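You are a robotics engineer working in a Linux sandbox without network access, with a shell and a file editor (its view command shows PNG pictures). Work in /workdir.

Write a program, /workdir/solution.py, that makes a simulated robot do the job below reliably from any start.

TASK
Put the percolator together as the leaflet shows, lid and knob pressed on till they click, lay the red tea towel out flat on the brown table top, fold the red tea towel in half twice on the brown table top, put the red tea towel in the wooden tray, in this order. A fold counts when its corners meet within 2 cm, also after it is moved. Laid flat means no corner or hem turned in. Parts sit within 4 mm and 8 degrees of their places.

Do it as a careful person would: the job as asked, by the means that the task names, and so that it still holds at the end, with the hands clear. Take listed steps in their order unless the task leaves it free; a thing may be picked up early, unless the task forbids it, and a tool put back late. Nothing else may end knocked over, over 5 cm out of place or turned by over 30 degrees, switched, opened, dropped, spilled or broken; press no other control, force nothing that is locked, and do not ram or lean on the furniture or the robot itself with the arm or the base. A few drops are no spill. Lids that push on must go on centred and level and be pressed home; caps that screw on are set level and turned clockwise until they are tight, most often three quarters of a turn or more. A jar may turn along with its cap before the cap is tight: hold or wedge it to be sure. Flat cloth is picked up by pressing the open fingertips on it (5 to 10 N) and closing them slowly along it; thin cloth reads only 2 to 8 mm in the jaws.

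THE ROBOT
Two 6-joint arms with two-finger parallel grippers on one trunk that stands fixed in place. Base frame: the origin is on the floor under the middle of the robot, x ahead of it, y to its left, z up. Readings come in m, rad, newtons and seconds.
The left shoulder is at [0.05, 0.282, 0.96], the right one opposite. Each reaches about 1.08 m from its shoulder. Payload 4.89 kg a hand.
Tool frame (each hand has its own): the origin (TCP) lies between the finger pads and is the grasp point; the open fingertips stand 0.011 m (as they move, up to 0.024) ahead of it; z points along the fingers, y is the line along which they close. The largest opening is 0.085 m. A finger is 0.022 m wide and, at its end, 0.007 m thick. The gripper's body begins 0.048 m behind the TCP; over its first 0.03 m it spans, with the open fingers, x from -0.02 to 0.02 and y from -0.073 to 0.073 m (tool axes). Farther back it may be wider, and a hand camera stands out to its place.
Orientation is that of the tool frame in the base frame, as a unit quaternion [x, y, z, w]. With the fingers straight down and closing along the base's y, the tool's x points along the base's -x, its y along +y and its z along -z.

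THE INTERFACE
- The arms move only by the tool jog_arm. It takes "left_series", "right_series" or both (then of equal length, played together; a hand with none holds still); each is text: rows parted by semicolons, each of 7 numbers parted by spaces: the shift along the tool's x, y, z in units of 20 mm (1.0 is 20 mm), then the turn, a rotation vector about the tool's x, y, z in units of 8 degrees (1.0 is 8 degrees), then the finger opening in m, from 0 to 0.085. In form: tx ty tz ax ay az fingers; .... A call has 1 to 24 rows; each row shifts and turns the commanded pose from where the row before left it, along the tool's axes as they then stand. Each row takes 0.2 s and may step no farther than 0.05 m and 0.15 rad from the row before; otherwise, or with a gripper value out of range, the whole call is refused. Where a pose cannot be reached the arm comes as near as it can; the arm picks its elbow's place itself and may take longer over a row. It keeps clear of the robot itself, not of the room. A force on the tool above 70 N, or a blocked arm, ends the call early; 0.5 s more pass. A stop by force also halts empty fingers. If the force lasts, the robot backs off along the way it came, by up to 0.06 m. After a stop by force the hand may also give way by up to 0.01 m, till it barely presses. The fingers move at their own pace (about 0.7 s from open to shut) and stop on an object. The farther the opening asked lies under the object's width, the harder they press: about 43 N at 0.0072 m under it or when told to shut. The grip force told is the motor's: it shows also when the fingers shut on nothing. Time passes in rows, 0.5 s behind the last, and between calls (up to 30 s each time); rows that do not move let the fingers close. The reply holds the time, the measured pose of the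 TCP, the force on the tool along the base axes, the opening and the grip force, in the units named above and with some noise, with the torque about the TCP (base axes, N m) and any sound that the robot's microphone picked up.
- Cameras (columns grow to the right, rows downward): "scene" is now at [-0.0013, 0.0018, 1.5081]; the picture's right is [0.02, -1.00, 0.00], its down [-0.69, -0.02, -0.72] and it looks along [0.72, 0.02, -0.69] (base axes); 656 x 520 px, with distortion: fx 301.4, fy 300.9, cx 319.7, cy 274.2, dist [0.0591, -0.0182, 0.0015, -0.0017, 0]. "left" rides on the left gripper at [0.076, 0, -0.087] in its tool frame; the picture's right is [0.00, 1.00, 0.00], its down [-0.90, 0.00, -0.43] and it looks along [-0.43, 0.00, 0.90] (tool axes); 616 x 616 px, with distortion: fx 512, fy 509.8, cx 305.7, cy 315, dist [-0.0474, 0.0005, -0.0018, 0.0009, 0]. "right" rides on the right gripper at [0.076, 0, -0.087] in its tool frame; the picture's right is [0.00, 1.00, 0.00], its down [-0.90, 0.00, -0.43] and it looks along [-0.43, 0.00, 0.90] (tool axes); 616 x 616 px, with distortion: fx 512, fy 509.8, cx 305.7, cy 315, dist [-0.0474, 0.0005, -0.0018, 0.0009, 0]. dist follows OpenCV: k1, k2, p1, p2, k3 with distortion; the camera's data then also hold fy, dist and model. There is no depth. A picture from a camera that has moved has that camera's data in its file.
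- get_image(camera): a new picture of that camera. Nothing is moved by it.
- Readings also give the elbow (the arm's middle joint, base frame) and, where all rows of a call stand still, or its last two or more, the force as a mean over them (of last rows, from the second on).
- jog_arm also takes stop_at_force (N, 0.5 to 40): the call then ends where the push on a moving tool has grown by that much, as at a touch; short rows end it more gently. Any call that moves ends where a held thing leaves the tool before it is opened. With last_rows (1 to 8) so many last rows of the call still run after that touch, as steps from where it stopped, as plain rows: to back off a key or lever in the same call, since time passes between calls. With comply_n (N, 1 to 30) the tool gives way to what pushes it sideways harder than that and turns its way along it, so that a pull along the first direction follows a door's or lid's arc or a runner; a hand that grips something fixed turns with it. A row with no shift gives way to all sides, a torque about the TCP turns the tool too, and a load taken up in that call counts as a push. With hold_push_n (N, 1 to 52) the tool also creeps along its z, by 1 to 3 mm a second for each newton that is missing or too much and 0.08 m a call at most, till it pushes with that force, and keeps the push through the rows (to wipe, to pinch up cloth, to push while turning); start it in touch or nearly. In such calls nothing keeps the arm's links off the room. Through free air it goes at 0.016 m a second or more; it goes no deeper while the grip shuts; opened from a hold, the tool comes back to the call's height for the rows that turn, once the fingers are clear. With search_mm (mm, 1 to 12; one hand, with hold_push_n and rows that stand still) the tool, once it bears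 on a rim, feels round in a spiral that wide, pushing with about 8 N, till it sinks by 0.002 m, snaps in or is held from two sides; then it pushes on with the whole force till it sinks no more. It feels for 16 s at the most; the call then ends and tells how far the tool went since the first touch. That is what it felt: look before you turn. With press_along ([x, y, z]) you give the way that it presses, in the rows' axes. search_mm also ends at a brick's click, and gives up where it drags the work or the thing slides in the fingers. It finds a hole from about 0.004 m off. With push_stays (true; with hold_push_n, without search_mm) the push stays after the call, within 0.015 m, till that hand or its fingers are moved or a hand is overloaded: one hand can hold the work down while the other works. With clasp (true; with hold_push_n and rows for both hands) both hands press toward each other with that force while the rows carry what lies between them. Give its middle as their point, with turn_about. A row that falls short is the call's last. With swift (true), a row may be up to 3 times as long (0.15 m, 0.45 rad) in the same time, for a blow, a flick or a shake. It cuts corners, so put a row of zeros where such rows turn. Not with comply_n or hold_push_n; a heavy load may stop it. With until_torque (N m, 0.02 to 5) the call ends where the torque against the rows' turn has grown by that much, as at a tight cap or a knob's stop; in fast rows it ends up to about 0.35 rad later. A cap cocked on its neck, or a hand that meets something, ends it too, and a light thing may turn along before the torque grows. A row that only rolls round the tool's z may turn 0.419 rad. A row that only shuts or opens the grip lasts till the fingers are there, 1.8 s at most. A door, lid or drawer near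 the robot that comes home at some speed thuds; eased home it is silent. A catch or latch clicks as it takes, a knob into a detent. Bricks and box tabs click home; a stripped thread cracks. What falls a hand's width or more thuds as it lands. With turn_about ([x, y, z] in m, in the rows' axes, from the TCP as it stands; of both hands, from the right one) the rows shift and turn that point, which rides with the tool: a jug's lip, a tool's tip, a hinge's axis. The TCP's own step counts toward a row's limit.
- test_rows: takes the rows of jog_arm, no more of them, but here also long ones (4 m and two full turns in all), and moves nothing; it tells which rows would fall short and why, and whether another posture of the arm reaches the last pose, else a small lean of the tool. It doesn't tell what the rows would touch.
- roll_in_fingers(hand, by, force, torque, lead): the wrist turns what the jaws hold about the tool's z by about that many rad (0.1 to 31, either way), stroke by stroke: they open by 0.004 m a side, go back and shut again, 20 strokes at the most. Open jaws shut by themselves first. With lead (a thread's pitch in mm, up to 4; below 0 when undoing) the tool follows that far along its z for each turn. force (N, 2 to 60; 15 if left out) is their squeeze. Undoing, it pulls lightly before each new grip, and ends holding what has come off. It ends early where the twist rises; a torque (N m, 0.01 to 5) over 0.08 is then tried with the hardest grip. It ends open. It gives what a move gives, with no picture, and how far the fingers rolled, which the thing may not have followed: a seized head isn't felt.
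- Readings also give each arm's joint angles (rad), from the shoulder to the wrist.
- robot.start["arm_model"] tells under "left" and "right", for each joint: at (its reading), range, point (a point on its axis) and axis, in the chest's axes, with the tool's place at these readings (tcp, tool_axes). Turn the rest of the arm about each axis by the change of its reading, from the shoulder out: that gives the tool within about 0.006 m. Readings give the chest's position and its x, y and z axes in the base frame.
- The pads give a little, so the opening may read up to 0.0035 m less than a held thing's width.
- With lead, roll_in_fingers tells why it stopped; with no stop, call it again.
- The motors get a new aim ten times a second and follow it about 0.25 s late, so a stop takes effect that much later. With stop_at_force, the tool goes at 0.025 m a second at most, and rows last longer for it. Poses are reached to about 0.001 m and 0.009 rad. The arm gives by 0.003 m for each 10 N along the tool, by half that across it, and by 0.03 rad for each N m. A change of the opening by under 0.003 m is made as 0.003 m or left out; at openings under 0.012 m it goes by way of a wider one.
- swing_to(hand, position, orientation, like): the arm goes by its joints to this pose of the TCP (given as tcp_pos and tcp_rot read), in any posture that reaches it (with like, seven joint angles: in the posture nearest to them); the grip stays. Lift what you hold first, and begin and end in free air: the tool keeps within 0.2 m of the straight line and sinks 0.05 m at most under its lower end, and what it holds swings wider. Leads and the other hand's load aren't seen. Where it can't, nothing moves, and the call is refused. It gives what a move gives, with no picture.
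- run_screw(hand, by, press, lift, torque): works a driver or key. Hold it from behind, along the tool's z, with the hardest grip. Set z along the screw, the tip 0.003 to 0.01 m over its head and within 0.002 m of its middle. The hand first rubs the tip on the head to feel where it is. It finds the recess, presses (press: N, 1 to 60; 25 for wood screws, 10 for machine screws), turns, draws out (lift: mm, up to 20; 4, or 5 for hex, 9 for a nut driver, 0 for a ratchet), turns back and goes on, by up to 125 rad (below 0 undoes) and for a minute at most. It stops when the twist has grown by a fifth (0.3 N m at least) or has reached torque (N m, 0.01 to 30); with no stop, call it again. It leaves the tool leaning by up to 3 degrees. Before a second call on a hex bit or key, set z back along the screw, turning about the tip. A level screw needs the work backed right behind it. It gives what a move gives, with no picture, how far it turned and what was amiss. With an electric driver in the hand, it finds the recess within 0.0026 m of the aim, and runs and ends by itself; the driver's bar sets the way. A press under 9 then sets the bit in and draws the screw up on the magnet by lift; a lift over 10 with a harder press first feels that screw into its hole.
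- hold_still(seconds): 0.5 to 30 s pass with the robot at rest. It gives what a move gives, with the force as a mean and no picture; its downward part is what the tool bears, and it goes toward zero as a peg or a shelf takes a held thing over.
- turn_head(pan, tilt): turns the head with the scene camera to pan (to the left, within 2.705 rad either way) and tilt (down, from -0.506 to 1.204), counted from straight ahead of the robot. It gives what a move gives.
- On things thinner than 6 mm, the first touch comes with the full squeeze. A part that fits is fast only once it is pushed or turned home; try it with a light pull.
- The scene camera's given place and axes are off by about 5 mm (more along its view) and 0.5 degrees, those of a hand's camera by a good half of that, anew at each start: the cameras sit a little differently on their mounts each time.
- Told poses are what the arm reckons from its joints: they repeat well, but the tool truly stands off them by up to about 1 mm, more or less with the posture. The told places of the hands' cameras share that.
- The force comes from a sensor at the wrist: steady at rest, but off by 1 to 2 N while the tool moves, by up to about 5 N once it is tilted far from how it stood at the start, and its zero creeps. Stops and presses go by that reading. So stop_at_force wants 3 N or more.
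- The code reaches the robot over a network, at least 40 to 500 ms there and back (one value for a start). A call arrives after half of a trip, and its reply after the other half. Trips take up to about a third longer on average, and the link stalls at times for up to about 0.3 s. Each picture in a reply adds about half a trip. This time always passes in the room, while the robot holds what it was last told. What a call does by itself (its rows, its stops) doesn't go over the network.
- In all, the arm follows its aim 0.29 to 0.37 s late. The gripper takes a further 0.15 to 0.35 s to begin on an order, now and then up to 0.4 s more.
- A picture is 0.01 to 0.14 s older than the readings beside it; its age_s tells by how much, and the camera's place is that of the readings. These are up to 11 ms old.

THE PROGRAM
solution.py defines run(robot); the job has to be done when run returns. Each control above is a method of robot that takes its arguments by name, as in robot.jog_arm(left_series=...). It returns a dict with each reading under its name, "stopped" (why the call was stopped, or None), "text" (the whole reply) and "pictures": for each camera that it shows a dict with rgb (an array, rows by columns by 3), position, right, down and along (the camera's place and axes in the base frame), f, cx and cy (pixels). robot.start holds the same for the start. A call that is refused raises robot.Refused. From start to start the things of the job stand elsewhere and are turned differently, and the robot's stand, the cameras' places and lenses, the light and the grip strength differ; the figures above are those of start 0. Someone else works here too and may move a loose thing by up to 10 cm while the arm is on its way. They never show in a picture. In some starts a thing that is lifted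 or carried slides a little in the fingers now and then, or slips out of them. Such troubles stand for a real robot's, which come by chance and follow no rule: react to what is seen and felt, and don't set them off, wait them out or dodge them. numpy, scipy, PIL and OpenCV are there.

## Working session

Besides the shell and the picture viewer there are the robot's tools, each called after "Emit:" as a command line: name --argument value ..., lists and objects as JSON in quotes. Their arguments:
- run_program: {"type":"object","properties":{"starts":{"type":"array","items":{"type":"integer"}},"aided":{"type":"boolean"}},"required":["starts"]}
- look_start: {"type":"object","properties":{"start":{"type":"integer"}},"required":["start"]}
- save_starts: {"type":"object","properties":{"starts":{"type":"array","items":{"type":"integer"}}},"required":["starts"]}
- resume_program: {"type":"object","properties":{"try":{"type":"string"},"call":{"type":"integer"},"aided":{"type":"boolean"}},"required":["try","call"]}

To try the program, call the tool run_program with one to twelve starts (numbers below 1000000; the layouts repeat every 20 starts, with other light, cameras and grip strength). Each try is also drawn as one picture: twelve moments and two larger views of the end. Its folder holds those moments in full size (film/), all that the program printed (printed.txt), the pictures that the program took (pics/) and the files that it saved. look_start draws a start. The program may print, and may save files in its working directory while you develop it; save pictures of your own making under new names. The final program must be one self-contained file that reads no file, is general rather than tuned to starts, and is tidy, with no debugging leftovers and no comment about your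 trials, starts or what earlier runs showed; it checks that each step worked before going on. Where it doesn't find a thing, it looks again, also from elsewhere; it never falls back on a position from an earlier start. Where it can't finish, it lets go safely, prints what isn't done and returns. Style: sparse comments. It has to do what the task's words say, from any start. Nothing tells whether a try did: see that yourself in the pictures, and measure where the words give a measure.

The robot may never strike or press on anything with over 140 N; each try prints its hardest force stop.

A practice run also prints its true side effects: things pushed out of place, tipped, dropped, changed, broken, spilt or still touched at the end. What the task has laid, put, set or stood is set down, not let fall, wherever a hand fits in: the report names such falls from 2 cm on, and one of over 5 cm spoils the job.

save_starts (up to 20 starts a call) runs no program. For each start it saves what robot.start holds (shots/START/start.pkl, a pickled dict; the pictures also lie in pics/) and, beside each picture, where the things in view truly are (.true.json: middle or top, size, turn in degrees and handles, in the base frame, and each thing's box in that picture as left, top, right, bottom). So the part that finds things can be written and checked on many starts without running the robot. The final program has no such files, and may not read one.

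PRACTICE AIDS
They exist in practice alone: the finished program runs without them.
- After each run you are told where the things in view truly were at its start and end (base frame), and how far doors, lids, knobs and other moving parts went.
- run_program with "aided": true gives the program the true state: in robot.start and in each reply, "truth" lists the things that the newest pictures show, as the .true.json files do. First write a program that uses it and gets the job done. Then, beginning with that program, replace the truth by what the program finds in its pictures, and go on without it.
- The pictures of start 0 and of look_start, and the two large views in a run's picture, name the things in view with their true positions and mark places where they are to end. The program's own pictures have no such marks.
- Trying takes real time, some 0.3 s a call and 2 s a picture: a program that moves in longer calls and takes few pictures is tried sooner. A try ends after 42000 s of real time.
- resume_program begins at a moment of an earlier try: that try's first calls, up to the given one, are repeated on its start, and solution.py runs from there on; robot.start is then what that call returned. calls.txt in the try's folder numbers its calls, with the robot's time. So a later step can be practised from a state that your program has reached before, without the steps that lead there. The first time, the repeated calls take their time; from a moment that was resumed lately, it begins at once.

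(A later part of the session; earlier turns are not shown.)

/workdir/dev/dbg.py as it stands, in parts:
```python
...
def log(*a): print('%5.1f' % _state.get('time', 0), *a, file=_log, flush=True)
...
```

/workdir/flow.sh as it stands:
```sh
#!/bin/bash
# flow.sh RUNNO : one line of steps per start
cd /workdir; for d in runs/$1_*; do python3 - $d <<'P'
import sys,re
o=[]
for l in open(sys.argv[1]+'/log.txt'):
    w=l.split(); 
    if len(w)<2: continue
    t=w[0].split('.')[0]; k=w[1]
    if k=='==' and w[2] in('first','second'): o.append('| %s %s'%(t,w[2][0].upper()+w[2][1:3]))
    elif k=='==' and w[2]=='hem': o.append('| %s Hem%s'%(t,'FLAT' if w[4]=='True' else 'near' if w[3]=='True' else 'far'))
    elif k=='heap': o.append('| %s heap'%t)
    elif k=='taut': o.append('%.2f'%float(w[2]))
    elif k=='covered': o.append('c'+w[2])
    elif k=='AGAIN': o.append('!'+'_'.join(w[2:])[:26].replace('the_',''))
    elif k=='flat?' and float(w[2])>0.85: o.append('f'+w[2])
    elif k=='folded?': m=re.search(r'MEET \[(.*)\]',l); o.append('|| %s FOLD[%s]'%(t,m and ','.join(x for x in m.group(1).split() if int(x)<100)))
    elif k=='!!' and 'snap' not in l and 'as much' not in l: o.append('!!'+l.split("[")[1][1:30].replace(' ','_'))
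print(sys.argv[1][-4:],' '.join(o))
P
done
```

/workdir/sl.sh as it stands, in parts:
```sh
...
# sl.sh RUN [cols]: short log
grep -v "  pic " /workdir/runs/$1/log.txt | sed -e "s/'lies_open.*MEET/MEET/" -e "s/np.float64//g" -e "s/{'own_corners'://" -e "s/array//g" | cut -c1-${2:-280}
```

Emit:
run_program --starts '[124,125,126,127,128,129,130,131,132,133,134,135]' --aided true

```text
start 124: the program ran to its end; ended at 827 s after 472 calls; force stops 0; side effects: none; picture: runs/042_start124/film.png
truly, at the start (base frame, m): percolator pot middle [0.918, -0.2, 0.802], turned 0.0 degrees; pump stem middle [0.782, -0.187, 0.798], turned 70.0 degrees; grounds basket middle [0.681, -0.153, 0.759], turned -124.0 degrees; spreader disc middle [0.783, -0.071, 0.747], turned 100.0 degrees; percolator lid middle [0.924, -0.329, 0.754], turned -103.0 degrees; lid knob middle [0.689, -0.059, 0.753], turned 56.0 degrees; red tea towel middle [0.903, 0.127, 0.761], its own corners [[0.816, 0.131, 0.741], [0.91, 0.17, 0.743], [1.046, 0.158, 0.741], [0.904, 0.023, 0.742]], 24% lying open; brown table top top [0.91, 0.1, 0.74], turned -90.0 degrees; wooden tray inside top [0.914, 0.404, 0.744], turned -111.0 degrees
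truly, at the end (base frame, m): percolator pot middle [0.852, -0.46, 0.802], turned 0.0 degrees; percolator lid middle [0.849, -0.46, 0.873], turned -115.0 degrees; lid knob middle [0.849, -0.46, 0.89], turned 40.0 degrees; red tea towel middle [0.781, 0.0, 0.741], its own corners [[0.92, -0.206, 0.744], [0.643, -0.209, 0.744], [0.642, 0.209, 0.741], [0.916, 0.207, 0.741]], 100% lying open; brown table top top [0.91, 0.1, 0.74], turned -90.0 degrees; wooden tray inside top [0.914, 0.404, 0.744], turned -111.0 degrees; wooden tray middle [0.914, 0.404, 0.755], turned -111.0 degrees
Stopped: the towel does not lie flat. Not done: the towel lies folded in the tray; the percolator is back in its place.

start 125: the program ran to its end; ended at 926 s after 566 calls; force stops 0; side effects: none; picture: runs/042_start125/film.png
truly, at the start (base frame, m): percolator pot middle [0.889, -0.167, 0.802], turned 92.0 degrees; pump stem middle [0.784, -0.289, 0.798], turned 32.0 degrees; grounds basket middle [0.84, -0.382, 0.759], turned 159.0 degrees; spreader disc middle [0.778, -0.124, 0.747], turned -76.0 degrees; percolator lid middle [0.657, -0.331, 0.754], turned -34.0 degrees; lid knob middle [0.963, -0.406, 0.753], turned -41.0 degrees; red tea towel middle [0.813, 0.149, 0.758], its own corners [[0.742, 0.189, 0.741], [0.839, 0.172, 0.741], [0.982, 0.119, 0.741], [0.779, 0.081, 0.741]], 25% lying open; wooden tray inside top [0.859, 0.425, 0.744], turned -59.0 degrees; wooden tray middle [0.859, 0.425, 0.755], turned -59.0 degrees
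truly, at the end (base frame, m): percolator pot middle [0.89, -0.167, 0.802], turned 92.0 degrees; percolator lid middle [0.89, -0.169, 0.873], turned -26.0 degrees; lid knob middle [0.89, -0.169, 0.89], turned -26.0 degrees; red tea towel middle [0.851, 0.411, 0.751], its own corners [[0.737, 0.442, 0.745], [0.753, 0.428, 0.757], [0.746, 0.438, 0.752], [0.736, 0.443, 0.747]], 26% lying open; brown table top top [0.91, 0.1, 0.74], turned -90.0 degrees; wooden tray inside top [0.859, 0.425, 0.744], turned -59.0 degrees; leaflet middle [1.114, -0.34, 0.873], turned -90.0 degrees; wooden tray middle [0.859, 0.425, 0.755], turned -59.0 degrees
Done.

start 126: the program ran to its end; ended at 784 s after 410 calls; force stops 0; side effects: none; picture: runs/042_start126/film.png
truly, at the start (base frame, m): percolator pot middle [0.79, -0.192, 0.802], turned 5.0 degrees; pump stem middle [0.778, -0.055, 0.798], turned -148.0 degrees; grounds basket middle [0.897, -0.382, 0.759], turned 63.0 degrees; spreader disc middle [0.669, -0.301, 0.747], turned -172.0 degrees; percolator lid middle [0.733, -0.409, 0.754], turned -102.0 degrees; lid knob middle [0.655, 0.018, 0.753], turned -44.0 degrees; red tea towel middle [0.869, 0.138, 0.758], its own corners [[0.775, 0.124, 0.745], [0.861, 0.192, 0.749], [1.008, 0.216, 0.741], [0.884, 0.088, 0.748]], 27% lying open; brown table top top [0.91, 0.1, 0.74], turned -90.0 degrees; wooden tray inside top [0.938, 0.494, 0.744], turned -115.0 degrees
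truly, at the end (base frame, m): percolator pot middle [0.79, -0.191, 0.802], turned 7.0 degrees; percolator lid middle [0.787, -0.192, 0.873], turned -84.0 degrees; lid knob middle [0.787, -0.192, 0.89], turned -60.0 degrees; red tea towel middle [0.918, 0.467, 0.748], its own corners [[0.864, 0.579, 0.753], [0.857, 0.561, 0.755], [0.856, 0.555, 0.758], [0.863, 0.576, 0.745]], 28% lying open; brown table top top [0.91, 0.1, 0.74], turned -90.0 degrees; wooden tray inside top [0.938, 0.494, 0.744], turned -115.0 degrees; leaflet middle [1.09, -0.289, 0.873], turned -95.0 degrees
Done.

start 127: the program ran to its end; ended at 625 s after 364 calls; force stops 0; side effects: none; picture: runs/042_start127/film.png
truly, at the start (base frame, m): percolator pot middle [0.893, -0.164, 0.802], turned 98.0 degrees; pump stem middle [0.794, -0.404, 0.798], turned -3.0 degrees; grounds basket middle [0.752, -0.066, 0.759], turned 169.0 degrees; spreader disc middle [0.877, -0.39, 0.747], turned 159.0 degrees; percolator lid middle [0.752, -0.27, 0.754], turned 13.0 degrees; lid knob middle [0.764, -0.153, 0.753], turned 72.0 degrees; red tea towel middle [0.856, 0.155, 0.757], its own corners [[0.768, 0.169, 0.741], [0.867, 0.187, 0.742], [1.019, 0.205, 0.741], [0.848, 0.041, 0.741]], 29% lying open; brown table top top [0.91, 0.1, 0.74], turned -90.0 degrees; wooden tray inside top [0.851, 0.428, 0.744], turned -120.0 degrees
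truly, at the end (base frame, m): percolator pot middle [0.895, -0.165, 0.802], turned 99.0 degrees; percolator lid middle [0.896, -0.167, 0.873], turned 18.0 degrees; lid knob middle [0.896, -0.167, 0.89], turned 68.0 degrees; red tea towel middle [0.841, 0.43, 0.749], its own corners [[0.795, 0.542, 0.75], [0.81, 0.538, 0.751], [0.805, 0.531, 0.761], [0.791, 0.539, 0.749]], 27% lying open; brown table top top [0.91, 0.1, 0.74], turned -90.0 degrees; wooden tray inside top [0.851, 0.428, 0.744], turned -120.0 degrees; leaflet middle [1.071, -0.324, 0.873], turned -90.0 degrees; wooden tray middle [0.851, 0.428, 0.755], turned -120.0 degrees
Done.

start 128: the program ran to its end; ended at 766 s after 379 calls; force stops 0; side effects: none; picture: runs/042_start128/film.png
truly, at the start (base frame, m): percolator pot middle [0.866, -0.246, 0.802], turned -1.0 degrees; pump stem middle [0.714, -0.256, 0.798], turned -77.0 degrees; grounds basket middle [0.877, -0.37, 0.759], turned -123.0 degrees; spreader disc middle [0.79, -0.059, 0.747], turned 1.0 degrees; percolator lid middle [0.699, -0.406, 0.754], turned 78.0 degrees; lid knob middle [0.887, -0.125, 0.753], turned -153.0 degrees; red tea towel middle [0.833, 0.127, 0.758], its own corners [[0.733, 0.104, 0.741], [0.827, 0.166, 0.742], [0.99, 0.211, 0.741], [0.86, 0.016, 0.741]], 31% lying open; wooden tray inside top [0.937, 0.469, 0.744], turned -72.0 degrees
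truly, at the end (base frame, m): percolator pot middle [0.866, -0.246, 0.802], turned -1.0 degrees; percolator lid middle [0.863, -0.246, 0.873], turned 90.0 degrees; lid knob middle [0.863, -0.246, 0.89], turned -99.0 degrees; red tea towel middle [0.932, 0.463, 0.75], its own corners [[0.835, 0.511, 0.751], [0.82, 0.508, 0.75], [0.818, 0.51, 0.745], [0.836, 0.503, 0.753]], 27% lying open; brown table top top [0.91, 0.1, 0.74], turned -90.0 degrees; wooden tray inside top [0.937, 0.469, 0.744], turned -72.0 degrees; leaflet middle [1.096, -0.299, 0.873], turned -83.0 degrees
Done.

start 129: the program ran to its end; ended at 741 s after 431 calls; force stops 0; side effects: none; picture: runs/042_start129/film.png
truly, at the start (base frame, m): percolator pot middle [0.875, -0.143, 0.802], turned 93.0 degrees; pump stem middle [0.672, -0.382, 0.798], turned 155.0 degrees; grounds basket middle [0.832, -0.284, 0.759], turned -178.0 degrees; spreader disc middle [0.722, -0.273, 0.747], turned -79.0 degrees; percolator lid middle [0.872, -0.426, 0.754], turned -130.0 degrees; lid knob middle [0.746, -0.072, 0.753], turned 176.0 degrees; red tea towel middle [0.894, 0.124, 0.76], its own corners [[0.819, 0.128, 0.741], [0.908, 0.166, 0.742], [1.039, 0.19, 0.741], [0.897, 0.03, 0.741]], 25% lying open; brown table top top [0.91, 0.1, 0.74], turned -90.0 degrees; wooden tray inside top [0.867, 0.333, 0.744], turned -89.0 degrees; wooden tray middle [0.867, 0.333, 0.755], turned -89.0 degrees
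truly, at the end (base frame, m): percolator pot middle [0.877, -0.143, 0.802], turned 92.0 degrees; percolator lid middle [0.877, -0.145, 0.873], turned -112.0 degrees; lid knob middle [0.877, -0.145, 0.89], turned 166.0 degrees; red tea towel middle [0.876, 0.331, 0.749], its own corners [[0.789, 0.4, 0.753], [0.772, 0.397, 0.753], [0.772, 0.401, 0.745], [0.788, 0.391, 0.754]], 27% lying open; brown table top top [0.91, 0.1, 0.74], turned -90.0 degrees; wooden tray inside top [0.867, 0.333, 0.744], turned -89.0 degrees; leaflet middle [1.119, -0.299, 0.873], turned -88.0 degrees
Done.

start 130: the program ran to its end; ended at 865 s after 463 calls; force stops 0; side effects: none; picture: runs/042_start130/film.png
truly, at the start (base frame, m): percolator pot middle [0.887, -0.207, 0.802], turned -3.0 degrees; pump stem middle [0.816, -0.076, 0.798], turned 41.0 degrees; grounds basket middle [0.921, -0.438, 0.759], turned 163.0 degrees; spreader disc middle [0.681, -0.078, 0.747], turned -161.0 degrees; percolator lid middle [0.679, -0.288, 0.754], turned -84.0 degrees; lid knob middle [0.66, -0.195, 0.753], turned -176.0 degrees; red tea towel middle [0.923, 0.129, 0.759], its own corners [[0.844, 0.139, 0.741], [0.94, 0.171, 0.741], [1.074, 0.174, 0.741], [0.934, -0.001, 0.741]], 27% lying open; brown table top top [0.91, 0.1, 0.74], turned -90.0 degrees
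truly, at the end (base frame, m): percolator pot middle [0.855, -0.46, 0.802], turned -3.0 degrees; red tea towel middle [0.816, 0.005, 0.744], its own corners [[0.676, -0.191, 0.749], [0.948, -0.18, 0.741], [0.905, 0.148, 0.78], [0.708, 0.152, 0.743]], 79% lying open; brown table top top [0.91, 0.1, 0.74], turned -90.0 degrees; wooden tray inside top [0.936, 0.412, 0.744], turned -119.0 degrees; leaflet middle [1.109, -0.309, 0.873], turned -90.0 degrees; wooden tray middle [0.936, 0.412, 0.755], turned -119.0 degrees
Stopped: the towel does not lie flat. Not done: the towel lies folded in the tray; the percolator is back in its place.

start 131: the program ran to its end; ended at 646 s after 390 calls; force stops 0; side effects: none; picture: runs/042_start131/film.png
truly, at the start (base frame, m): percolator pot middle [0.921, -0.179, 0.802], turned -97.0 degrees; pump stem middle [0.909, -0.452, 0.798], turned 116.0 degrees; grounds basket middle [0.693, -0.081, 0.759], turned 110.0 degrees; spreader disc middle [0.773, -0.213, 0.747], turned 10.0 degrees; percolator lid middle [0.697, -0.339, 0.754], turned 51.0 degrees; lid knob middle [0.869, -0.349, 0.753], turned -65.0 degrees; red tea towel middle [0.848, 0.126, 0.759], its own corners [[0.757, 0.124, 0.742], [0.832, 0.183, 0.741], [0.994, 0.192, 0.741], [0.831, 0.051, 0.742]], 27% lying open; wooden tray inside top [0.825, 0.487, 0.744], turned -70.0 degrees
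truly, at the end (base frame, m): percolator pot middle [0.921, -0.18, 0.802], turned -97.0 degrees; percolator lid middle [0.921, -0.178, 0.873], turned 60.0 degrees; lid knob middle [0.921, -0.178, 0.89], turned -54.0 degrees; red tea towel middle [0.818, 0.475, 0.749], its own corners [[0.706, 0.525, 0.745], [0.72, 0.504, 0.762], [0.714, 0.519, 0.752], [0.704, 0.519, 0.746]], 27% lying open; brown table top top [0.91, 0.1, 0.74], turned -90.0 degrees; wooden tray inside top [0.825, 0.487, 0.744], turned -70.0 degrees; leaflet middle [1.112, -0.335, 0.873], turned -88.0 degrees; wooden tray middle [0.825, 0.487, 0.755], turned -70.0 degrees
Done.

start 132: the program ran to its end; ended at 908 s after 530 calls; force stops 0; side effects: none; picture: runs/042_start132/film.png
truly, at the start (base frame, m): percolator pot middle [0.906, -0.162, 0.802], turned -8.0 degrees; pump stem middle [0.942, -0.294, 0.798], turned 150.0 degrees; grounds basket middle [0.794, -0.286, 0.759], turned 161.0 degrees; spreader disc middle [0.751, -0.18, 0.747], turned -73.0 degrees; percolator lid middle [0.683, -0.287, 0.754], turned -166.0 degrees; lid knob middle [0.848, -0.389, 0.753], turned 48.0 degrees; red tea towel middle [0.842, 0.127, 0.758], its own corners [[0.746, 0.125, 0.744], [0.837, 0.179, 0.747], [0.995, 0.202, 0.741], [0.849, 0.03, 0.742]], 30% lying open; brown table top top [0.91, 0.1, 0.74], turned -90.0 degrees; wooden tray inside top [0.938, 0.429, 0.744], turned -63.0 degrees
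truly, at the end (base frame, m): percolator pot middle [0.907, -0.161, 0.802], turned -8.0 degrees; percolator lid middle [0.904, -0.16, 0.873], turned -161.0 degrees; lid knob middle [0.904, -0.16, 0.89], turned 62.0 degrees; red tea towel middle [0.922, 0.418, 0.751], its own corners [[0.817, 0.458, 0.751], [0.809, 0.455, 0.75], [0.81, 0.455, 0.745], [0.822, 0.435, 0.757]], 26% lying open; brown table top top [0.91, 0.1, 0.74], turned -90.0 degrees; wooden tray inside top [0.938, 0.429, 0.744], turned -63.0 degrees; leaflet middle [1.111, -0.32, 0.873], turned -89.0 degrees
Done.

start 133: the program ran to its end; ended at 622 s after 352 calls; force stops 0; side effects: none; picture: runs/042_start133/film.png
truly, at the start (base frame, m): percolator pot middle [0.844, -0.103, 0.802], turned -6.0 degrees; pump stem middle [0.876, 0.006, 0.798], turned 115.0 degrees; grounds basket middle [0.672, -0.21, 0.759], turned -80.0 degrees; spreader disc middle [0.84, -0.289, 0.747], turned -16.0 degrees; percolator lid middle [0.677, -0.072, 0.754], turned 78.0 degrees; lid knob middle [0.695, -0.29, 0.753], turned -128.0 degrees; red tea towel middle [0.938, 0.18, 0.758], its own corners [[0.842, 0.189, 0.741], [0.946, 0.221, 0.741], [1.087, 0.255, 0.741], [0.928, 0.081, 0.741]], 31% lying open; brown table top top [0.91, 0.2, 0.74], turned -90.0 degrees; wooden tray inside top [0.823, 0.461, 0.744], turned -115.0 degrees; wooden tray middle [0.823, 0.461, 0.755], turned -115.0 degrees
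truly, at the end (base frame, m): percolator pot middle [0.845, -0.101, 0.802], turned -6.0 degrees; percolator lid middle [0.843, -0.101, 0.873], turned 73.0 degrees; lid knob middle [0.843, -0.101, 0.89], turned -112.0 degrees; red tea towel middle [0.815, 0.46, 0.748], its own corners [[0.767, 0.552, 0.751], [0.761, 0.569, 0.745], [0.758, 0.571, 0.747], [0.767, 0.565, 0.752]], 28% lying open; brown table top top [0.91, 0.2, 0.74], turned -90.0 degrees; wooden tray inside top [0.823, 0.461, 0.744], turned -115.0 degrees; leaflet middle [1.112, -0.25, 0.873], turned -90.0 degrees; wooden tray middle [0.823, 0.461, 0.755], turned -115.0 degrees
Done.

start 134: the program ran to its end; ended at 700 s after 342 calls; force stops 0; side effects: none; picture: runs/042_start134/film.png
truly, at the start (base frame, m): percolator pot middle [0.901, -0.19, 0.802], turned -12.0 degrees; pump stem middle [0.8, -0.059, 0.798], turned 68.0 degrees; grounds basket middle [0.863, -0.368, 0.759], turned 123.0 degrees; spreader disc middle [0.701, -0.041, 0.747], turned -87.0 degrees; percolator lid middle [0.709, -0.294, 0.754], turned -127.0 degrees; lid knob middle [0.875, -0.08, 0.753], turned -176.0 degrees; red tea towel middle [0.877, 0.115, 0.761], its own corners [[0.785, 0.114, 0.741], [0.883, 0.157, 0.745], [1.016, 0.194, 0.741], [0.861, 0.042, 0.741]], 25% lying open; brown table top top [0.91, 0.15, 0.74], turned -90.0 degrees; wooden tray inside top [0.841, 0.376, 0.744], turned -98.0 degrees; wooden tray middle [0.841, 0.376, 0.755], turned -98.0 degrees
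truly, at the end (base frame, m): percolator pot middle [0.902, -0.191, 0.802], turned -12.0 degrees; percolator lid middle [0.899, -0.19, 0.873], turned -122.0 degrees; lid knob middle [0.899, -0.19, 0.89], turned -123.0 degrees; red tea towel middle [0.844, 0.371, 0.748], its own corners [[0.771, 0.446, 0.75], [0.758, 0.462, 0.752], [0.756, 0.461, 0.753], [0.776, 0.456, 0.749]], 28% lying open; brown table top top [0.91, 0.15, 0.74], turned -90.0 degrees; wooden tray inside top [0.841, 0.376, 0.744], turned -98.0 degrees; leaflet middle [1.117, -0.298, 0.873], turned -91.0 degrees; wooden tray middle [0.841, 0.376, 0.755], turned -98.0 degrees
Done.

start 135: the program ran to its end; ended at 761 s after 437 calls; force stops 0; side effects: none; picture: runs/042_start135/film.png
truly, at the start (base frame, m): percolator pot middle [0.802, -0.204, 0.802], turned 174.0 degrees; pump stem middle [0.657, 0.053, 0.798], turned -151.0 degrees; grounds basket middle [0.888, -0.45, 0.759], turned -70.0 degrees; spreader disc middle [0.685, -0.053, 0.747], turned 28.0 degrees; percolator lid middle [0.725, -0.394, 0.754], turned 33.0 degrees; lid knob middle [0.671, -0.207, 0.753], turned -172.0 degrees; red tea towel middle [0.901, 0.158, 0.759], its own corners [[0.801, 0.152, 0.741], [0.894, 0.202, 0.741], [1.053, 0.233, 0.741], [0.909, 0.085, 0.741]], 28% lying open; brown table top top [0.91, 0.1, 0.74], turned -90.0 degrees; wooden tray inside top [0.802, 0.432, 0.744], turned -86.0 degrees
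truly, at the end (base frame, m): percolator pot middle [0.803, -0.204, 0.802], turned 174.0 degrees; percolator lid middle [0.806, -0.205, 0.873], turned 48.0 degrees; lid knob middle [0.806, -0.205, 0.89], turned -177.0 degrees; red tea towel middle [0.804, 0.425, 0.748], its own corners [[0.702, 0.503, 0.747], [0.707, 0.48, 0.751], [0.712, 0.478, 0.752], [0.704, 0.499, 0.745]], 28% lying open; brown table top top [0.91, 0.1, 0.74], turned -90.0 degrees; wooden tray inside top [0.802, 0.432, 0.744], turned -86.0 degrees; leaflet middle [1.071, -0.315, 0.873], turned -91.0 degrees; wooden tray middle [0.802, 0.432, 0.755], turned -86.0 degrees
Done.
```

```bash
cd /workdir; ./flow.sh 042
```

```text
t124 | 149 Fir | 185 Sec 0.44 c0.38 | 235 Sec 0.35 c0.88 | 279 Hemnear 0.29 c0.89 | 362 HemFLAT 0.35 f0.866 f0.911 | 474 Hemnear !!stopped_in_row_8_(right_hand) 0.36 c0.97 | 565 HemFLAT 0.34 f0.958 f0.959 | 665 Hemnear 0.35 c0.93 f0.875 f0.871 | 729 Hemnear 0.37 c0.9 | 777 HemFLAT 0.38
t125 !!stopped_in_row_5_(right_hand) | 156 Fir | 194 Sec 0.36 c0.35 | 240 Sec 0.31 c0.86 | 283 Hemnear 0.32 c0.95 | 365 Hemnear 0.31 c0.91 | 410 Hemnear 0.36 c0.99 | 456 HemFLAT 0.38 f0.991 f0.988 | 522 Hemnear 0.38 c1.0 f0.87 f0.877 | 586 Hemnear 0.37 c0.9 | 633 HemFLAT 0.38 f1.0 f0.997 || 766 FOLD[2,6] || 837 FOLD[2,9,10,12,21,22] || 901 FOLD[2,12,12,13,24,25]
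t126 | 182 heap | 219 heap | 241 Fir | 283 Sec 0.38 c0.95 | 336 HemFLAT 0.38 f0.971 f0.974 | 418 Hemnear 0.39 c1.0 f0.873 | 477 HemFLAT 0.38 f0.992 || 601 FOLD[5,7] || 683 FOLD[9,15,16,17,31,32] || 755 FOLD[7,9,19,19,26,26]
t127 | 135 Fir | 170 Sec 0.44 c0.3 | 220 Sec 0.35 c0.99 | 302 HemFLAT 0.35 f0.924 f1.006 || 478 FOLD[5,5] || 545 FOLD[6,12,13,17,19,19] || 602 FOLD[5,13,16,18,19,20]
t128 | 168 Fir | 210 Sec 0.33 c0.33 | 262 Sec 0.32 c0.23 | 334 Sec 0.37 c0.34 | 394 Sec 0.38 c0.99 f0.863 | 448 HemFLAT 0.38 f0.995 || 578 FOLD[4,5] !!stopped_in_row_5_(left_hand): || 664 FOLD[4,10,14,14,18,19] || 736 FOLD[6,8,15,17,18,21]
t129 | 145 Fir | 181 Sec 0.29 c0.75 | 224 Fir | 261 Sec 0.39 c0.0 | 316 Sec 0.37 c0.06 | 381 Sec 0.37 c0.35 | 431 Sec 0.34 c1.0 | 474 HemFLAT 0.38 f0.964 !!stopped_in_row_4_(left_hand): || 587 FOLD[6,6] !!stopped_in_row_5_(left_hand): || 655 FOLD[6,9,14,14,15,18] || 712 FOLD[9,9,17,17,19,21]
t130 | 166 Fir | 204 Sec 0.33 c0.9 | 253 Hemnear 0.38 c0.96 f0.863 | 308 HemFLAT 0.38 f0.987 || 425 FOLD[3,4] !!stopped_in_row_5_(left_hand): || 504 FOLD[3,7,76,79,80,82] !(whole)_fold_is_not_tr | 512 Fir | 552 Sec 0.26 c0.12 | 612 Fir | 650 Sec 0.24 | 709 Sec 0.34 c0.48 | 774 Fir | 818 Sec 0.33 c0.98
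t131 | 135 Fir | 170 Sec 0.34 c0.26 | 218 Sec 0.27 c0.65 | 263 Fir | 299 Sec 0.44 c0.49 | 347 Sec 0.37 c0.94 f0.87 | 392 HemFLAT 0.38 f0.977 || 500 FOLD[7,10] !!stopped_in_row_5_(left_hand): || 567 FOLD[8,9,11,18,23,27] || 625 FOLD[6,12,12,19,27,30]
t132 | 137 Fir !towel_slipped | 176 Fir | 211 Sec 0.40 c0.69 | 258 Sec 0.41 c0.48 | 305 Sec 0.40 c0.03 | 352 Sec 0.35 c0.27 | 410 Sec 0.44 c0.16 | 458 Sec 0.38 c0.41 | 502 Sec 0.44 c0.25 | 551 Sec 0.38 c0.71 | 596 Hemfar 0.38 c0.88 | 643 HemFLAT 0.37 f0.992 || 751 FOLD[4,5] || 818 FOLD[5,10,12,18,20,22] || 884 FOLD[5,9,10,24,25,26]
t133 !!stopped_in_row_5_(right_hand) | 199 heap | 220 Fir | 259 Sec 0.38 c1.0 f0.879 | 308 HemFLAT 0.38 f0.996 f1.008 || 454 FOLD[5,7] !!stopped_in_row_5_(left_hand): || 527 FOLD[6,8,10,12,14,19] || 590 FOLD[4,10,12,13,19,21]
t134 | 202 heap | 227 Fir | 272 Sec 0.36 c0.83 | 328 HemFLAT 0.38 f0.997 f0.995 !!stopped_in_row_4_(left_hand): || 488 FOLD[5,5] || 576 FOLD[4,13,13,15,16,17] || 650 FOLD[2,11,19,21,21,21]
t135 !!stopped_in_row_5_(right_hand) !!heard:_thud',_'stopped_in_row | 234 heap | 265 heap | 297 heap | 328 heap | 349 Fir | 390 Sec 0.38 c0.98 f0.956 f0.972 | 496 HemFLAT 0.38 f0.99 !!stopped_in_row_4_(left_hand): || 604 FOLD[6,7] !!stopped_in_row_5_(left_hand): || 675 FOLD[4,5,17,18,20,21] || 736 FOLD[5,5,20,24,24,27]
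```

```bash
cd /workdir && for d in runs/042_start*; do echo "== $d"; grep -E "folded\?|drawn \[ ?-?0|turned|stowed|AGAIN" $d/log.txt | sed -e "s/{'own_corners.*MEET/MEET/" -e "s/{'own_corners.*//" -e "s/np.float64//g" -e "s/array//g" | cut -c1-220; done
```

```text
== runs/042_start124
== runs/042_start125
766.5 folded? [4.2927 2.3286] 0.98 ('W', ([208., 208., 209.]), 'D', ([281., 279., 278.])) MEET [  2   6 272 273 276 277]
803.7 drawn [-0.0757  0.0002] [-0.0835 -0.002  -1.3653] 
809.0 turned [(([0.7288, 0.0646, 0.7821]), 2.6), (([ 0.7198, -0.1134,  0.7828]), 2.6)] MEET [ 2  5 53 54 54 55]
837.0 folded? [6.1134 3.7908] 0.974 ('W', ([142., 141., 142.]), 'D', ([211., 210., 211.])) MEET [ 2  9 10 12 21 22]
901.2 stowed? [0.1138 0.0883]
901.2 folded? [ 3.5721 12.2557] 0.876 ('W', ([142., 139., 138.]), 'D', ([195., 199., 205.])) MEET [ 2 12 12 13 24 25]
== runs/042_start126
601.9 folded? [7.2592 1.2648] 0.968 ('W', ([206., 206., 208.]), 'D', ([283., 280., 276.])) MEET [  5   7 269 273 275 279]
643.5 drawn [-0.0759  0.0002] [-0.0811  0.0035  2.8961] 
649.7 turned [(([0.7217, 0.0781, 0.7817]), 3.2), (([ 0.7375, -0.0964,  0.7829]), 2.9)] MEET [ 7 24 52 52 52 55]
683.0 folded? [6.835  6.1011] 0.957 ('W', ([144., 143., 142.]), 'D', ([207., 207., 211.])) MEET [ 9 15 16 17 31 32]
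755.5 stowed? [0.1114 0.1004]
755.5 folded? [8.632  6.0534] 0.931 ('W', ([145., 142., 141.]), 'D', ([204., 205., 206.])) MEET [ 7  9 19 19 26 26]
== runs/042_start127
478.5 folded? [5.9705 2.6364] 0.975 ('W', ([207., 207., 209.]), 'D', ([281., 282., 279.])) MEET [  5   5 270 273 274 277]
513.0 drawn [-0.0771 -0.    ] [-0.0831  0.002   0.242 ] 
518.5 turned [(([0.7291, 0.0691, 0.7828]), 3.2), (([ 0.7304, -0.1068,  0.7822]), 2.8)] MEET [ 6 17 40 42 45 45]
545.9 folded? [9.4595 7.5297] 0.945 ('W', ([142., 137., 141.]), 'D', ([214., 214., 215.])) MEET [ 6 12 13 17 19 19]
602.7 stowed? [0.1106 0.0747]
602.7 folded? [7.9388 5.9124] 0.933 ('W', ([140., 140., 134.]), 'D', ([211., 211., 210.])) MEET [ 5 13 16 18 19 20]
== runs/042_start128
578.5 folded? [0.6816 0.8694] 0.981 ('W', ([206., 207., 208.]), 'D', ([275., 277., 276.])) MEET [  4   5 271 271 275 275]
623.9 drawn [-0.0753  0.    ] [-0.0893 -0.009  -4.1523] 
630.0 turned [(([0.7238, 0.051 , 0.7838]), 2.5), (([ 0.6991, -0.1219,  0.7802]), 2.7)] MEET [ 1  6 54 55 59 60]
664.0 folded? [8.6848 1.4891] 0.965 ('W', ([139., 135., 139.]), 'D', ([214., 211., 213.])) MEET [ 4 10 14 14 18 19]
736.2 stowed? [0.1119 0.0825]
736.2 folded? [7.1024 8.0623] 0.911 ('W', ([139., 138., 140.]), 'D', ([208., 207., 208.])) MEET [ 6  8 15 17 18 21]
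== runs/042_start129
587.2 folded? [ 3.909 -1.638] 0.964 ('W', ([204., 205., 197.]), 'D', ([274., 277., 277.])) MEET [  6   6 269 271 274 276]
622.2 drawn [-0.0753  0.    ] [-0.0776  0.0025 -0.7469] 
627.7 turned [(([0.7372, 0.0645, 0.7818]), 2.4), (([ 0.7322, -0.1102,  0.782 ]), 2.4)] MEET [ 1  9 43 44 52 53]
655.0 folded? [9.8561 2.6515] 0.964 ('W', ([139., 135., 141.]), 'D', ([217., 214., 215.])) MEET [ 6  9 14 14 15 18]
712.2 stowed? [0.1153 0.0755]
712.2 folded? [10.5  6.5] 0.916 ('W', ([135., 138., 145.]), 'D', ([212., 211., 210.])) MEET [ 9  9 17 17 19 21]
== runs/042_start130
425.9 folded? [-0.4234  0.3677] 0.979 ('W', ([205., 206., 207.]), 'D', ([275., 276., 276.])) MEET [  3   4 274 274 276 276]
466.9 drawn [-0.0745  0.0001] [-0.085  -0.0065 -2.1129] 
472.6 turned [(([0.7247, 0.0584, 0.7828]), 2.4), (([ 0.7119, -0.1157,  0.7822]), 10.5)] MEET [ 2  4 55 55 57 58]
504.5 folded? [33.5 27.5] 0.808 ('W', ([136., 153., 135.]), 'D', ([205., 224., 206.])) MEET [ 3  7 76 79 80 82]
504.5 AGAIN (whole) the fold is not true
== runs/042_start131
500.1 folded? [4.4811 2.6588] 0.975 ('W', ([208., 207., 210.]), 'D', ([280., 279., 277.])) MEET [  7  10 266 272 272 278]
534.7 drawn [-0.0766  0.0003] [-0.0805  0.003   0.9169] 
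540.2 turned [(([0.7316, 0.0729, 0.7823]), 2.9), (([ 0.7347, -0.1044,  0.7824]), 2.9)] MEET [ 8 11 48 50 53 54]
567.3 folded? [6.0702 5.3371] 0.957 ('W', ([143., 139., 141.]), 'D', ([212., 210., 210.])) MEET [ 8  9 11 18 23 27]
625.4 stowed? [0.1127 0.0916]
625.4 folded? [8.2132 8.4728] 0.928 ('W', ([143., 142., 146.]), 'D', ([208., 208., 208.])) MEET [ 6 12 12 19 27 30]
== runs/042_start132
170.0 AGAIN the towel slipped
751.1 folded? [1.7639 1.6807] 0.964 ('W', ([206., 205., 208.]), 'D', ([277., 275., 271.])) MEET [  4   5 272 273 276 277]
785.7 drawn [-0.077  -0.0009] [-0.0828 -0.0015 -0.8131] 
791.2 turned [(([0.7306, 0.0647, 0.7828]), 2.9), (([ 0.73  , -0.1084,  0.782 ]), 2.5)] MEET [ 6 18 45 47 49 52]
818.8 folded? [8.3287 5.5975] 0.95 ('W', ([144., 138., 139.]), 'D', ([215., 211., 213.])) MEET [ 5 10 12 18 20 22]
884.0 stowed? [0.116  0.0828]
884.0 folded? [7.3642 8.2622] 0.887 ('W', ([145., 138., 123.]), 'D', ([204., 202., 209.])) MEET [ 5  9 10 24 25 26]
== runs/042_start133
454.2 folded? [7.2354 2.1739] 0.978 ('W', ([206., 208., 209.]), 'D', ([283., 284., 281.])) MEET [  5   7 273 276 276 279]
492.3 drawn [-0.0778 -0.0006] [-0.0854 -0.0125 -3.8062] 
498.1 turned [(([0.7361, 0.053 , 0.7824]), 2.9), (([ 0.7165, -0.122 ,  0.782 ]), 3.5)] MEET [ 7  9 43 44 45 45]
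527.7 folded? [8.7781 5.6782] 0.955 ('W', ([143., 137., 140.]), 'D', ([214., 213., 214.])) MEET [ 6  8 10 12 14 19]
590.9 stowed? [0.1124 0.0794]
590.9 folded? [6.6094 4.3167] 0.952 ('W', ([138., 142., 141.]), 'D', ([211., 209., 210.])) MEET [ 4 10 12 13 19 21]
== runs/042_start134
488.9 folded? [5.442  2.8047] 0.973 ('W', ([209., 208., 211.]), 'D', ([279., 280., 278.])) MEET [  5   5 271 271 273 273]
534.6 drawn [-0.0753 -0.    ] [-0.087  -0.0045 -0.4001] 
540.9 turned [(([0.7177, 0.0659, 0.781 ]), 2.3), (([ 0.7158, -0.1116,  0.7818]), 3.6)] MEET [ 5  6 53 53 55 55]
576.9 folded? [11.7125  3.7688] 0.968 ('W', ([141., 140., 141.]), 'D', ([218., 215., 217.])) MEET [ 4 13 13 15 16 17]
650.2 stowed? [0.1172 0.0835]
650.2 folded? [14.6416  8.6005] 0.913 ('W', ([138., 141., 147.]), 'D', ([213., 213., 210.])) MEET [ 2 11 19 21 21 21]
== runs/042_start135
604.2 folded? [5.9215 1.9002] 0.975 ('W', ([207., 207., 209.]), 'D', ([282., 281., 278.])) MEET [  6   7 266 271 272 277]
641.3 drawn [-0.0772  0.0004] [-0.0874 -0.0015 -0.2085] 
646.8 turned [(([0.7227, 0.0663, 0.7819]), 3.1), (([ 0.7195, -0.1112,  0.7819]), 10.5)] MEET [ 5  5 51 53 54 56]
675.7 folded? [10.3758  7.9219] 0.952 ('W', ([146., 145., 143.]), 'D', ([209., 211., 213.])) MEET [ 4  5 17 18 20 21]
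736.5 stowed? [0.1129 0.0822]
736.5 folded? [ 5.5 12.5] 0.949 ('W', ([148., 148., 151.]), 'D', ([203., 206., 207.])) MEET [ 5  5 20 24 24 27]
```

```bash
cd /workdir && cat > t24.py <<'E'
import sys,re,ast,numpy as np,glob
np.set_printoptions(suppress=True,linewidth=200,precision=0)
for d in sorted(glob.glob('runs/%s_start*'%sys.argv[1])):
    rows=[]
    for l in open(d+'/log.txt'):
        m=re.search(r"'own_corners': (\[\[.*?\]\])",l)
        if m and 'MEET' in l or m and ' drawn ' in l: rows.append((float(l.split()[0]),l.split()[1],np.array(ast.literal_eval(m.group(1)))*1000))
    if not rows: continue
    print('==',d)
    for t,k,c in rows:
        if k in sys.argv[2:] or len(sys.argv)==2:
            print('%6.1f %-9s'%(t,k),' '.join('(%4d %4d %3d)'%(p[0],p[1],p[2]-740) for p in c))
E
python3 t24.py 042 | sed -n 1,75p
```

```text
== runs/042_start125
 734.4 hung      ( 560  118  34) ( 565 -149  34) ( 535 -149  33) ( 541  117  39)
 739.5 down      ( 624  120   1) ( 623 -156   1) ( 623 -154   4) ( 624  121   3)
 741.7 opened    ( 624  120   1) ( 624 -157   1) ( 624 -154   4) ( 624  121   3)
 761.5 stroked   ( 901   90   1) ( 626   68   1) ( 630   68   5) ( 901   90   3)
 766.5 folded?   ( 902   89   1) ( 627   70   1) ( 631   70   5) ( 903   90   3)
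 776.8 stroked   ( 846   83   1) ( 573   77 -16) ( 574   80  -8) ( 846   83   3)
 795.8 round     ( 845   83   1) ( 582   78 -25) ( 579   81 -17) ( 846   83   3)
 800.3 gripped   ( 843   80   1) ( 575   80  12) ( 567   83  15) ( 844   80   3)
 803.7 drawn     ( 765   80   1) ( 499   80  25) ( 493   84  30) ( 766   80   3)
 809.0 turned    ( 765   80   1) ( 729   75  42) ( 732   78  44) ( 766   80   3)
 809.0 down      ( 765   80   1) ( 729   75  41) ( 732   78  44) ( 766   80   3)
 811.2 opened    ( 765   80   1) ( 734   67  43) ( 746   71  43) ( 766   80   3)
 831.2 stroked   ( 640   51   1) ( 646   34  13) ( 643   46   7) ( 640   52   3)
 837.0 folded?   ( 637   51   1) ( 643   34  13) ( 641   45   8) ( 637   51   3)
 847.7 stroked   ( 571   50  -6) ( 576   33  13) ( 573   44   8) ( 570   50  -3)
 866.3 round     ( 577   50 -20) ( 574   33  -2) ( 574   45  -9) ( 576   50 -18)
 870.0 gripped   ( 570   49  14) ( 571   36  14) ( 570   45  15) ( 567   49  16)
 874.2 raised    ( 692  -11 276) ( 693  -24 270) ( 693  -16 276) ( 691  -11 280)
 880.2 hung      ( 945  424 301) ( 952  414 296) ( 949  421 300) ( 945  423 305)
 884.2 drawn     ( 868  425 165) ( 874  415 159) ( 871  423 164) ( 867  424 168)
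 887.4 down      ( 758  431  55) ( 765  421  49) ( 761  428  53) ( 757  430  58)
 894.6 opened    ( 754  431  52) ( 770  420  49) ( 761  428  52) ( 753  430  55)
 901.2 folded?   ( 737  442   5) ( 753  428  17) ( 746  438  12) ( 736  443   7)
== runs/042_start126
 196.2 down      ( 738  200   6) ( 767  252   2) ( 768  -34   9) ( 780  -46   1)
 199.6 opened    ( 720  208   1) ( 766  254   3) ( 768  -35   9) ( 780  -46   1)
 219.2 heap      ( 705  233   1) ( 768  257   3) ( 778  -33   5) ( 786  -25   2)
 232.7 down      ( 747  -90   3) ( 730 -120   1) ( 792   59  27) ( 771  158   3)
 235.7 opened    ( 747  -90   3) ( 730 -120   1) ( 791   55  26) ( 774  156   6)
 249.2 over      ( 747  -90   3) ( 730 -121   1) ( 791   54  26) ( 774  156   6)
 564.0 hung      ( 533  122  35) ( 543 -148  34) ( 576 -147  34) ( 582  109  35)
 569.8 down      ( 620  125   6) ( 624 -152   3) ( 623 -156   1) ( 622  119   1)
 572.8 opened    ( 622  125   6) ( 625 -152   3) ( 625 -156   1) ( 624  119   1)
 595.9 stroked   ( 907   87   6) ( 633   69   3) ( 629   69   1) ( 901   85   1)
 601.9 folded?   ( 908   87   6) ( 634   70   3) ( 630   69   1) ( 903   85   1)
 613.7 stroked   ( 846   86   6) ( 571   76  -8) ( 583   76 -29) ( 840   84   1)
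 634.0 round     ( 846   86   6) ( 572   76 -10) ( 590   76 -31) ( 840   84   1)
 639.0 gripped   ( 842   89   5) ( 567   74  14) ( 593   74   5) ( 836   86   1)
 643.5 drawn     ( 761   91   6) ( 491   74  28) ( 515   74  14) ( 756   89   1)
 649.7 turned    ( 761   91   6) ( 724   86  42) ( 709   84  23) ( 756   89   1)
 649.7 down      ( 761   91   6) ( 724   86  42) ( 709   84  23) ( 756   89   1)
 653.2 opened    ( 762   91   4) ( 732   82  40) ( 708   81  20) ( 756   89   1)
 677.1 stroked   ( 635   54   8) ( 635   37  11) ( 637   22  24) ( 636   48   1)
 683.0 folded?   ( 634   54   7) ( 635   37  11) ( 636   26  23) ( 635   48   1)
 694.7 stroked   ( 570   55  -3) ( 570   39   6) ( 571   36  13) ( 575   49 -11)
 716.3 round     ( 576   55 -15) ( 570   38  -3) ( 570   36   0) ( 579   49 -18)
 721.0 gripped   ( 567   57  15) ( 567   40  13) ( 567   39  14) ( 571   50  11)
 725.8 raised    ( 692   -6 280) ( 689  -21 274) ( 690  -22 274) ( 692  -11 274)
 732.7 hung      ( 984  423 304) ( 975  410 297) ( 975  408 296) ( 983  418 297)
 737.4 hung      ( 976  400 304) ( 967  388 297) ( 967  386 297) ( 975  396 297)
 742.3 drawn     ( 932  467 170) ( 923  455 163) ( 923  453 162) ( 931  463 163)
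 746.1 down      ( 874  560  57) ( 865  548  50) ( 865  546  49) ( 873  555  50)
 748.9 opened    ( 875  555  56) ( 866  542  46) ( 866  537  47) ( 871  558  46)
 755.5 folded?   ( 864  579  13) ( 857  561  15) ( 856  555  18) ( 863  576   5)
== runs/042_start127
 446.3 hung      ( 552  121  32) ( 546 -152  33) ( 572 -157  32) ( 568  113  34)
 451.6 down      ( 619  122   5) ( 622 -153   3) ( 620 -156   1) ( 622  119   3)
 453.7 opened    ( 620  122   5) ( 624 -154   3) ( 622 -156   1) ( 623  119   3)
 473.5 stroked   ( 901   92   5) ( 630   69   3) ( 626   70   1) ( 898   89   3)
 478.5 folded?   ( 902   92   5) ( 630   70   3) ( 626   71   1) ( 899   89   3)
 488.4 stroked   ( 847   83   6) ( 572   78  -4) ( 574   78 -15) ( 844   80   4)
 505.7 round     ( 846   83   6) ( 575   79 -14) ( 581   80 -25) ( 843   80   4)
 509.6 gripped   ( 842   86   5) ( 567   78  19) ( 581   81   4) ( 839   83   3)
 513.0 drawn     ( 761   87   6) ( 492   78  32) ( 502   80  15) ( 758   84   4)
 518.5 turned    ( 754   91   6) ( 732   79  43) ( 721   80  30) ( 749   89   3)
 518.5 down      ( 754   91   6) ( 732   79  43) ( 721   80  30) ( 749   89   3)
 520.8 opened    ( 754   91   5) ( 743   78  36) ( 723   77  30) ( 749   89   3)
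 540.9 stroked   ( 639   53   3) ( 650   57   6) ( 647   46  19) ( 640   48   1)
 545.9 folded?   ( 634   50   3) ( 645   54   5) ( 643   44  19) ( 636   45   1)
 555.9 stroked   ( 571   51  -8) ( 578   55   5) ( 577   43  19) ( 573   43 -10)
 574.1 round     ( 578   51 -21) ( 579   55  -2) ( 573   47   6) ( 584   43 -23)
 578.0 gripped   ( 565   52  14) ( 575   58  15) ( 572   52  16) ( 583   37   7)
 582.2 raised    ( 691  -11 278) ( 701   -6 274) ( 698  -12 274) ( 700  -21 258)
 587.7 hung      ( 892  349 304) ( 902  349 300) ( 897  345 300) ( 894  336 282)
```

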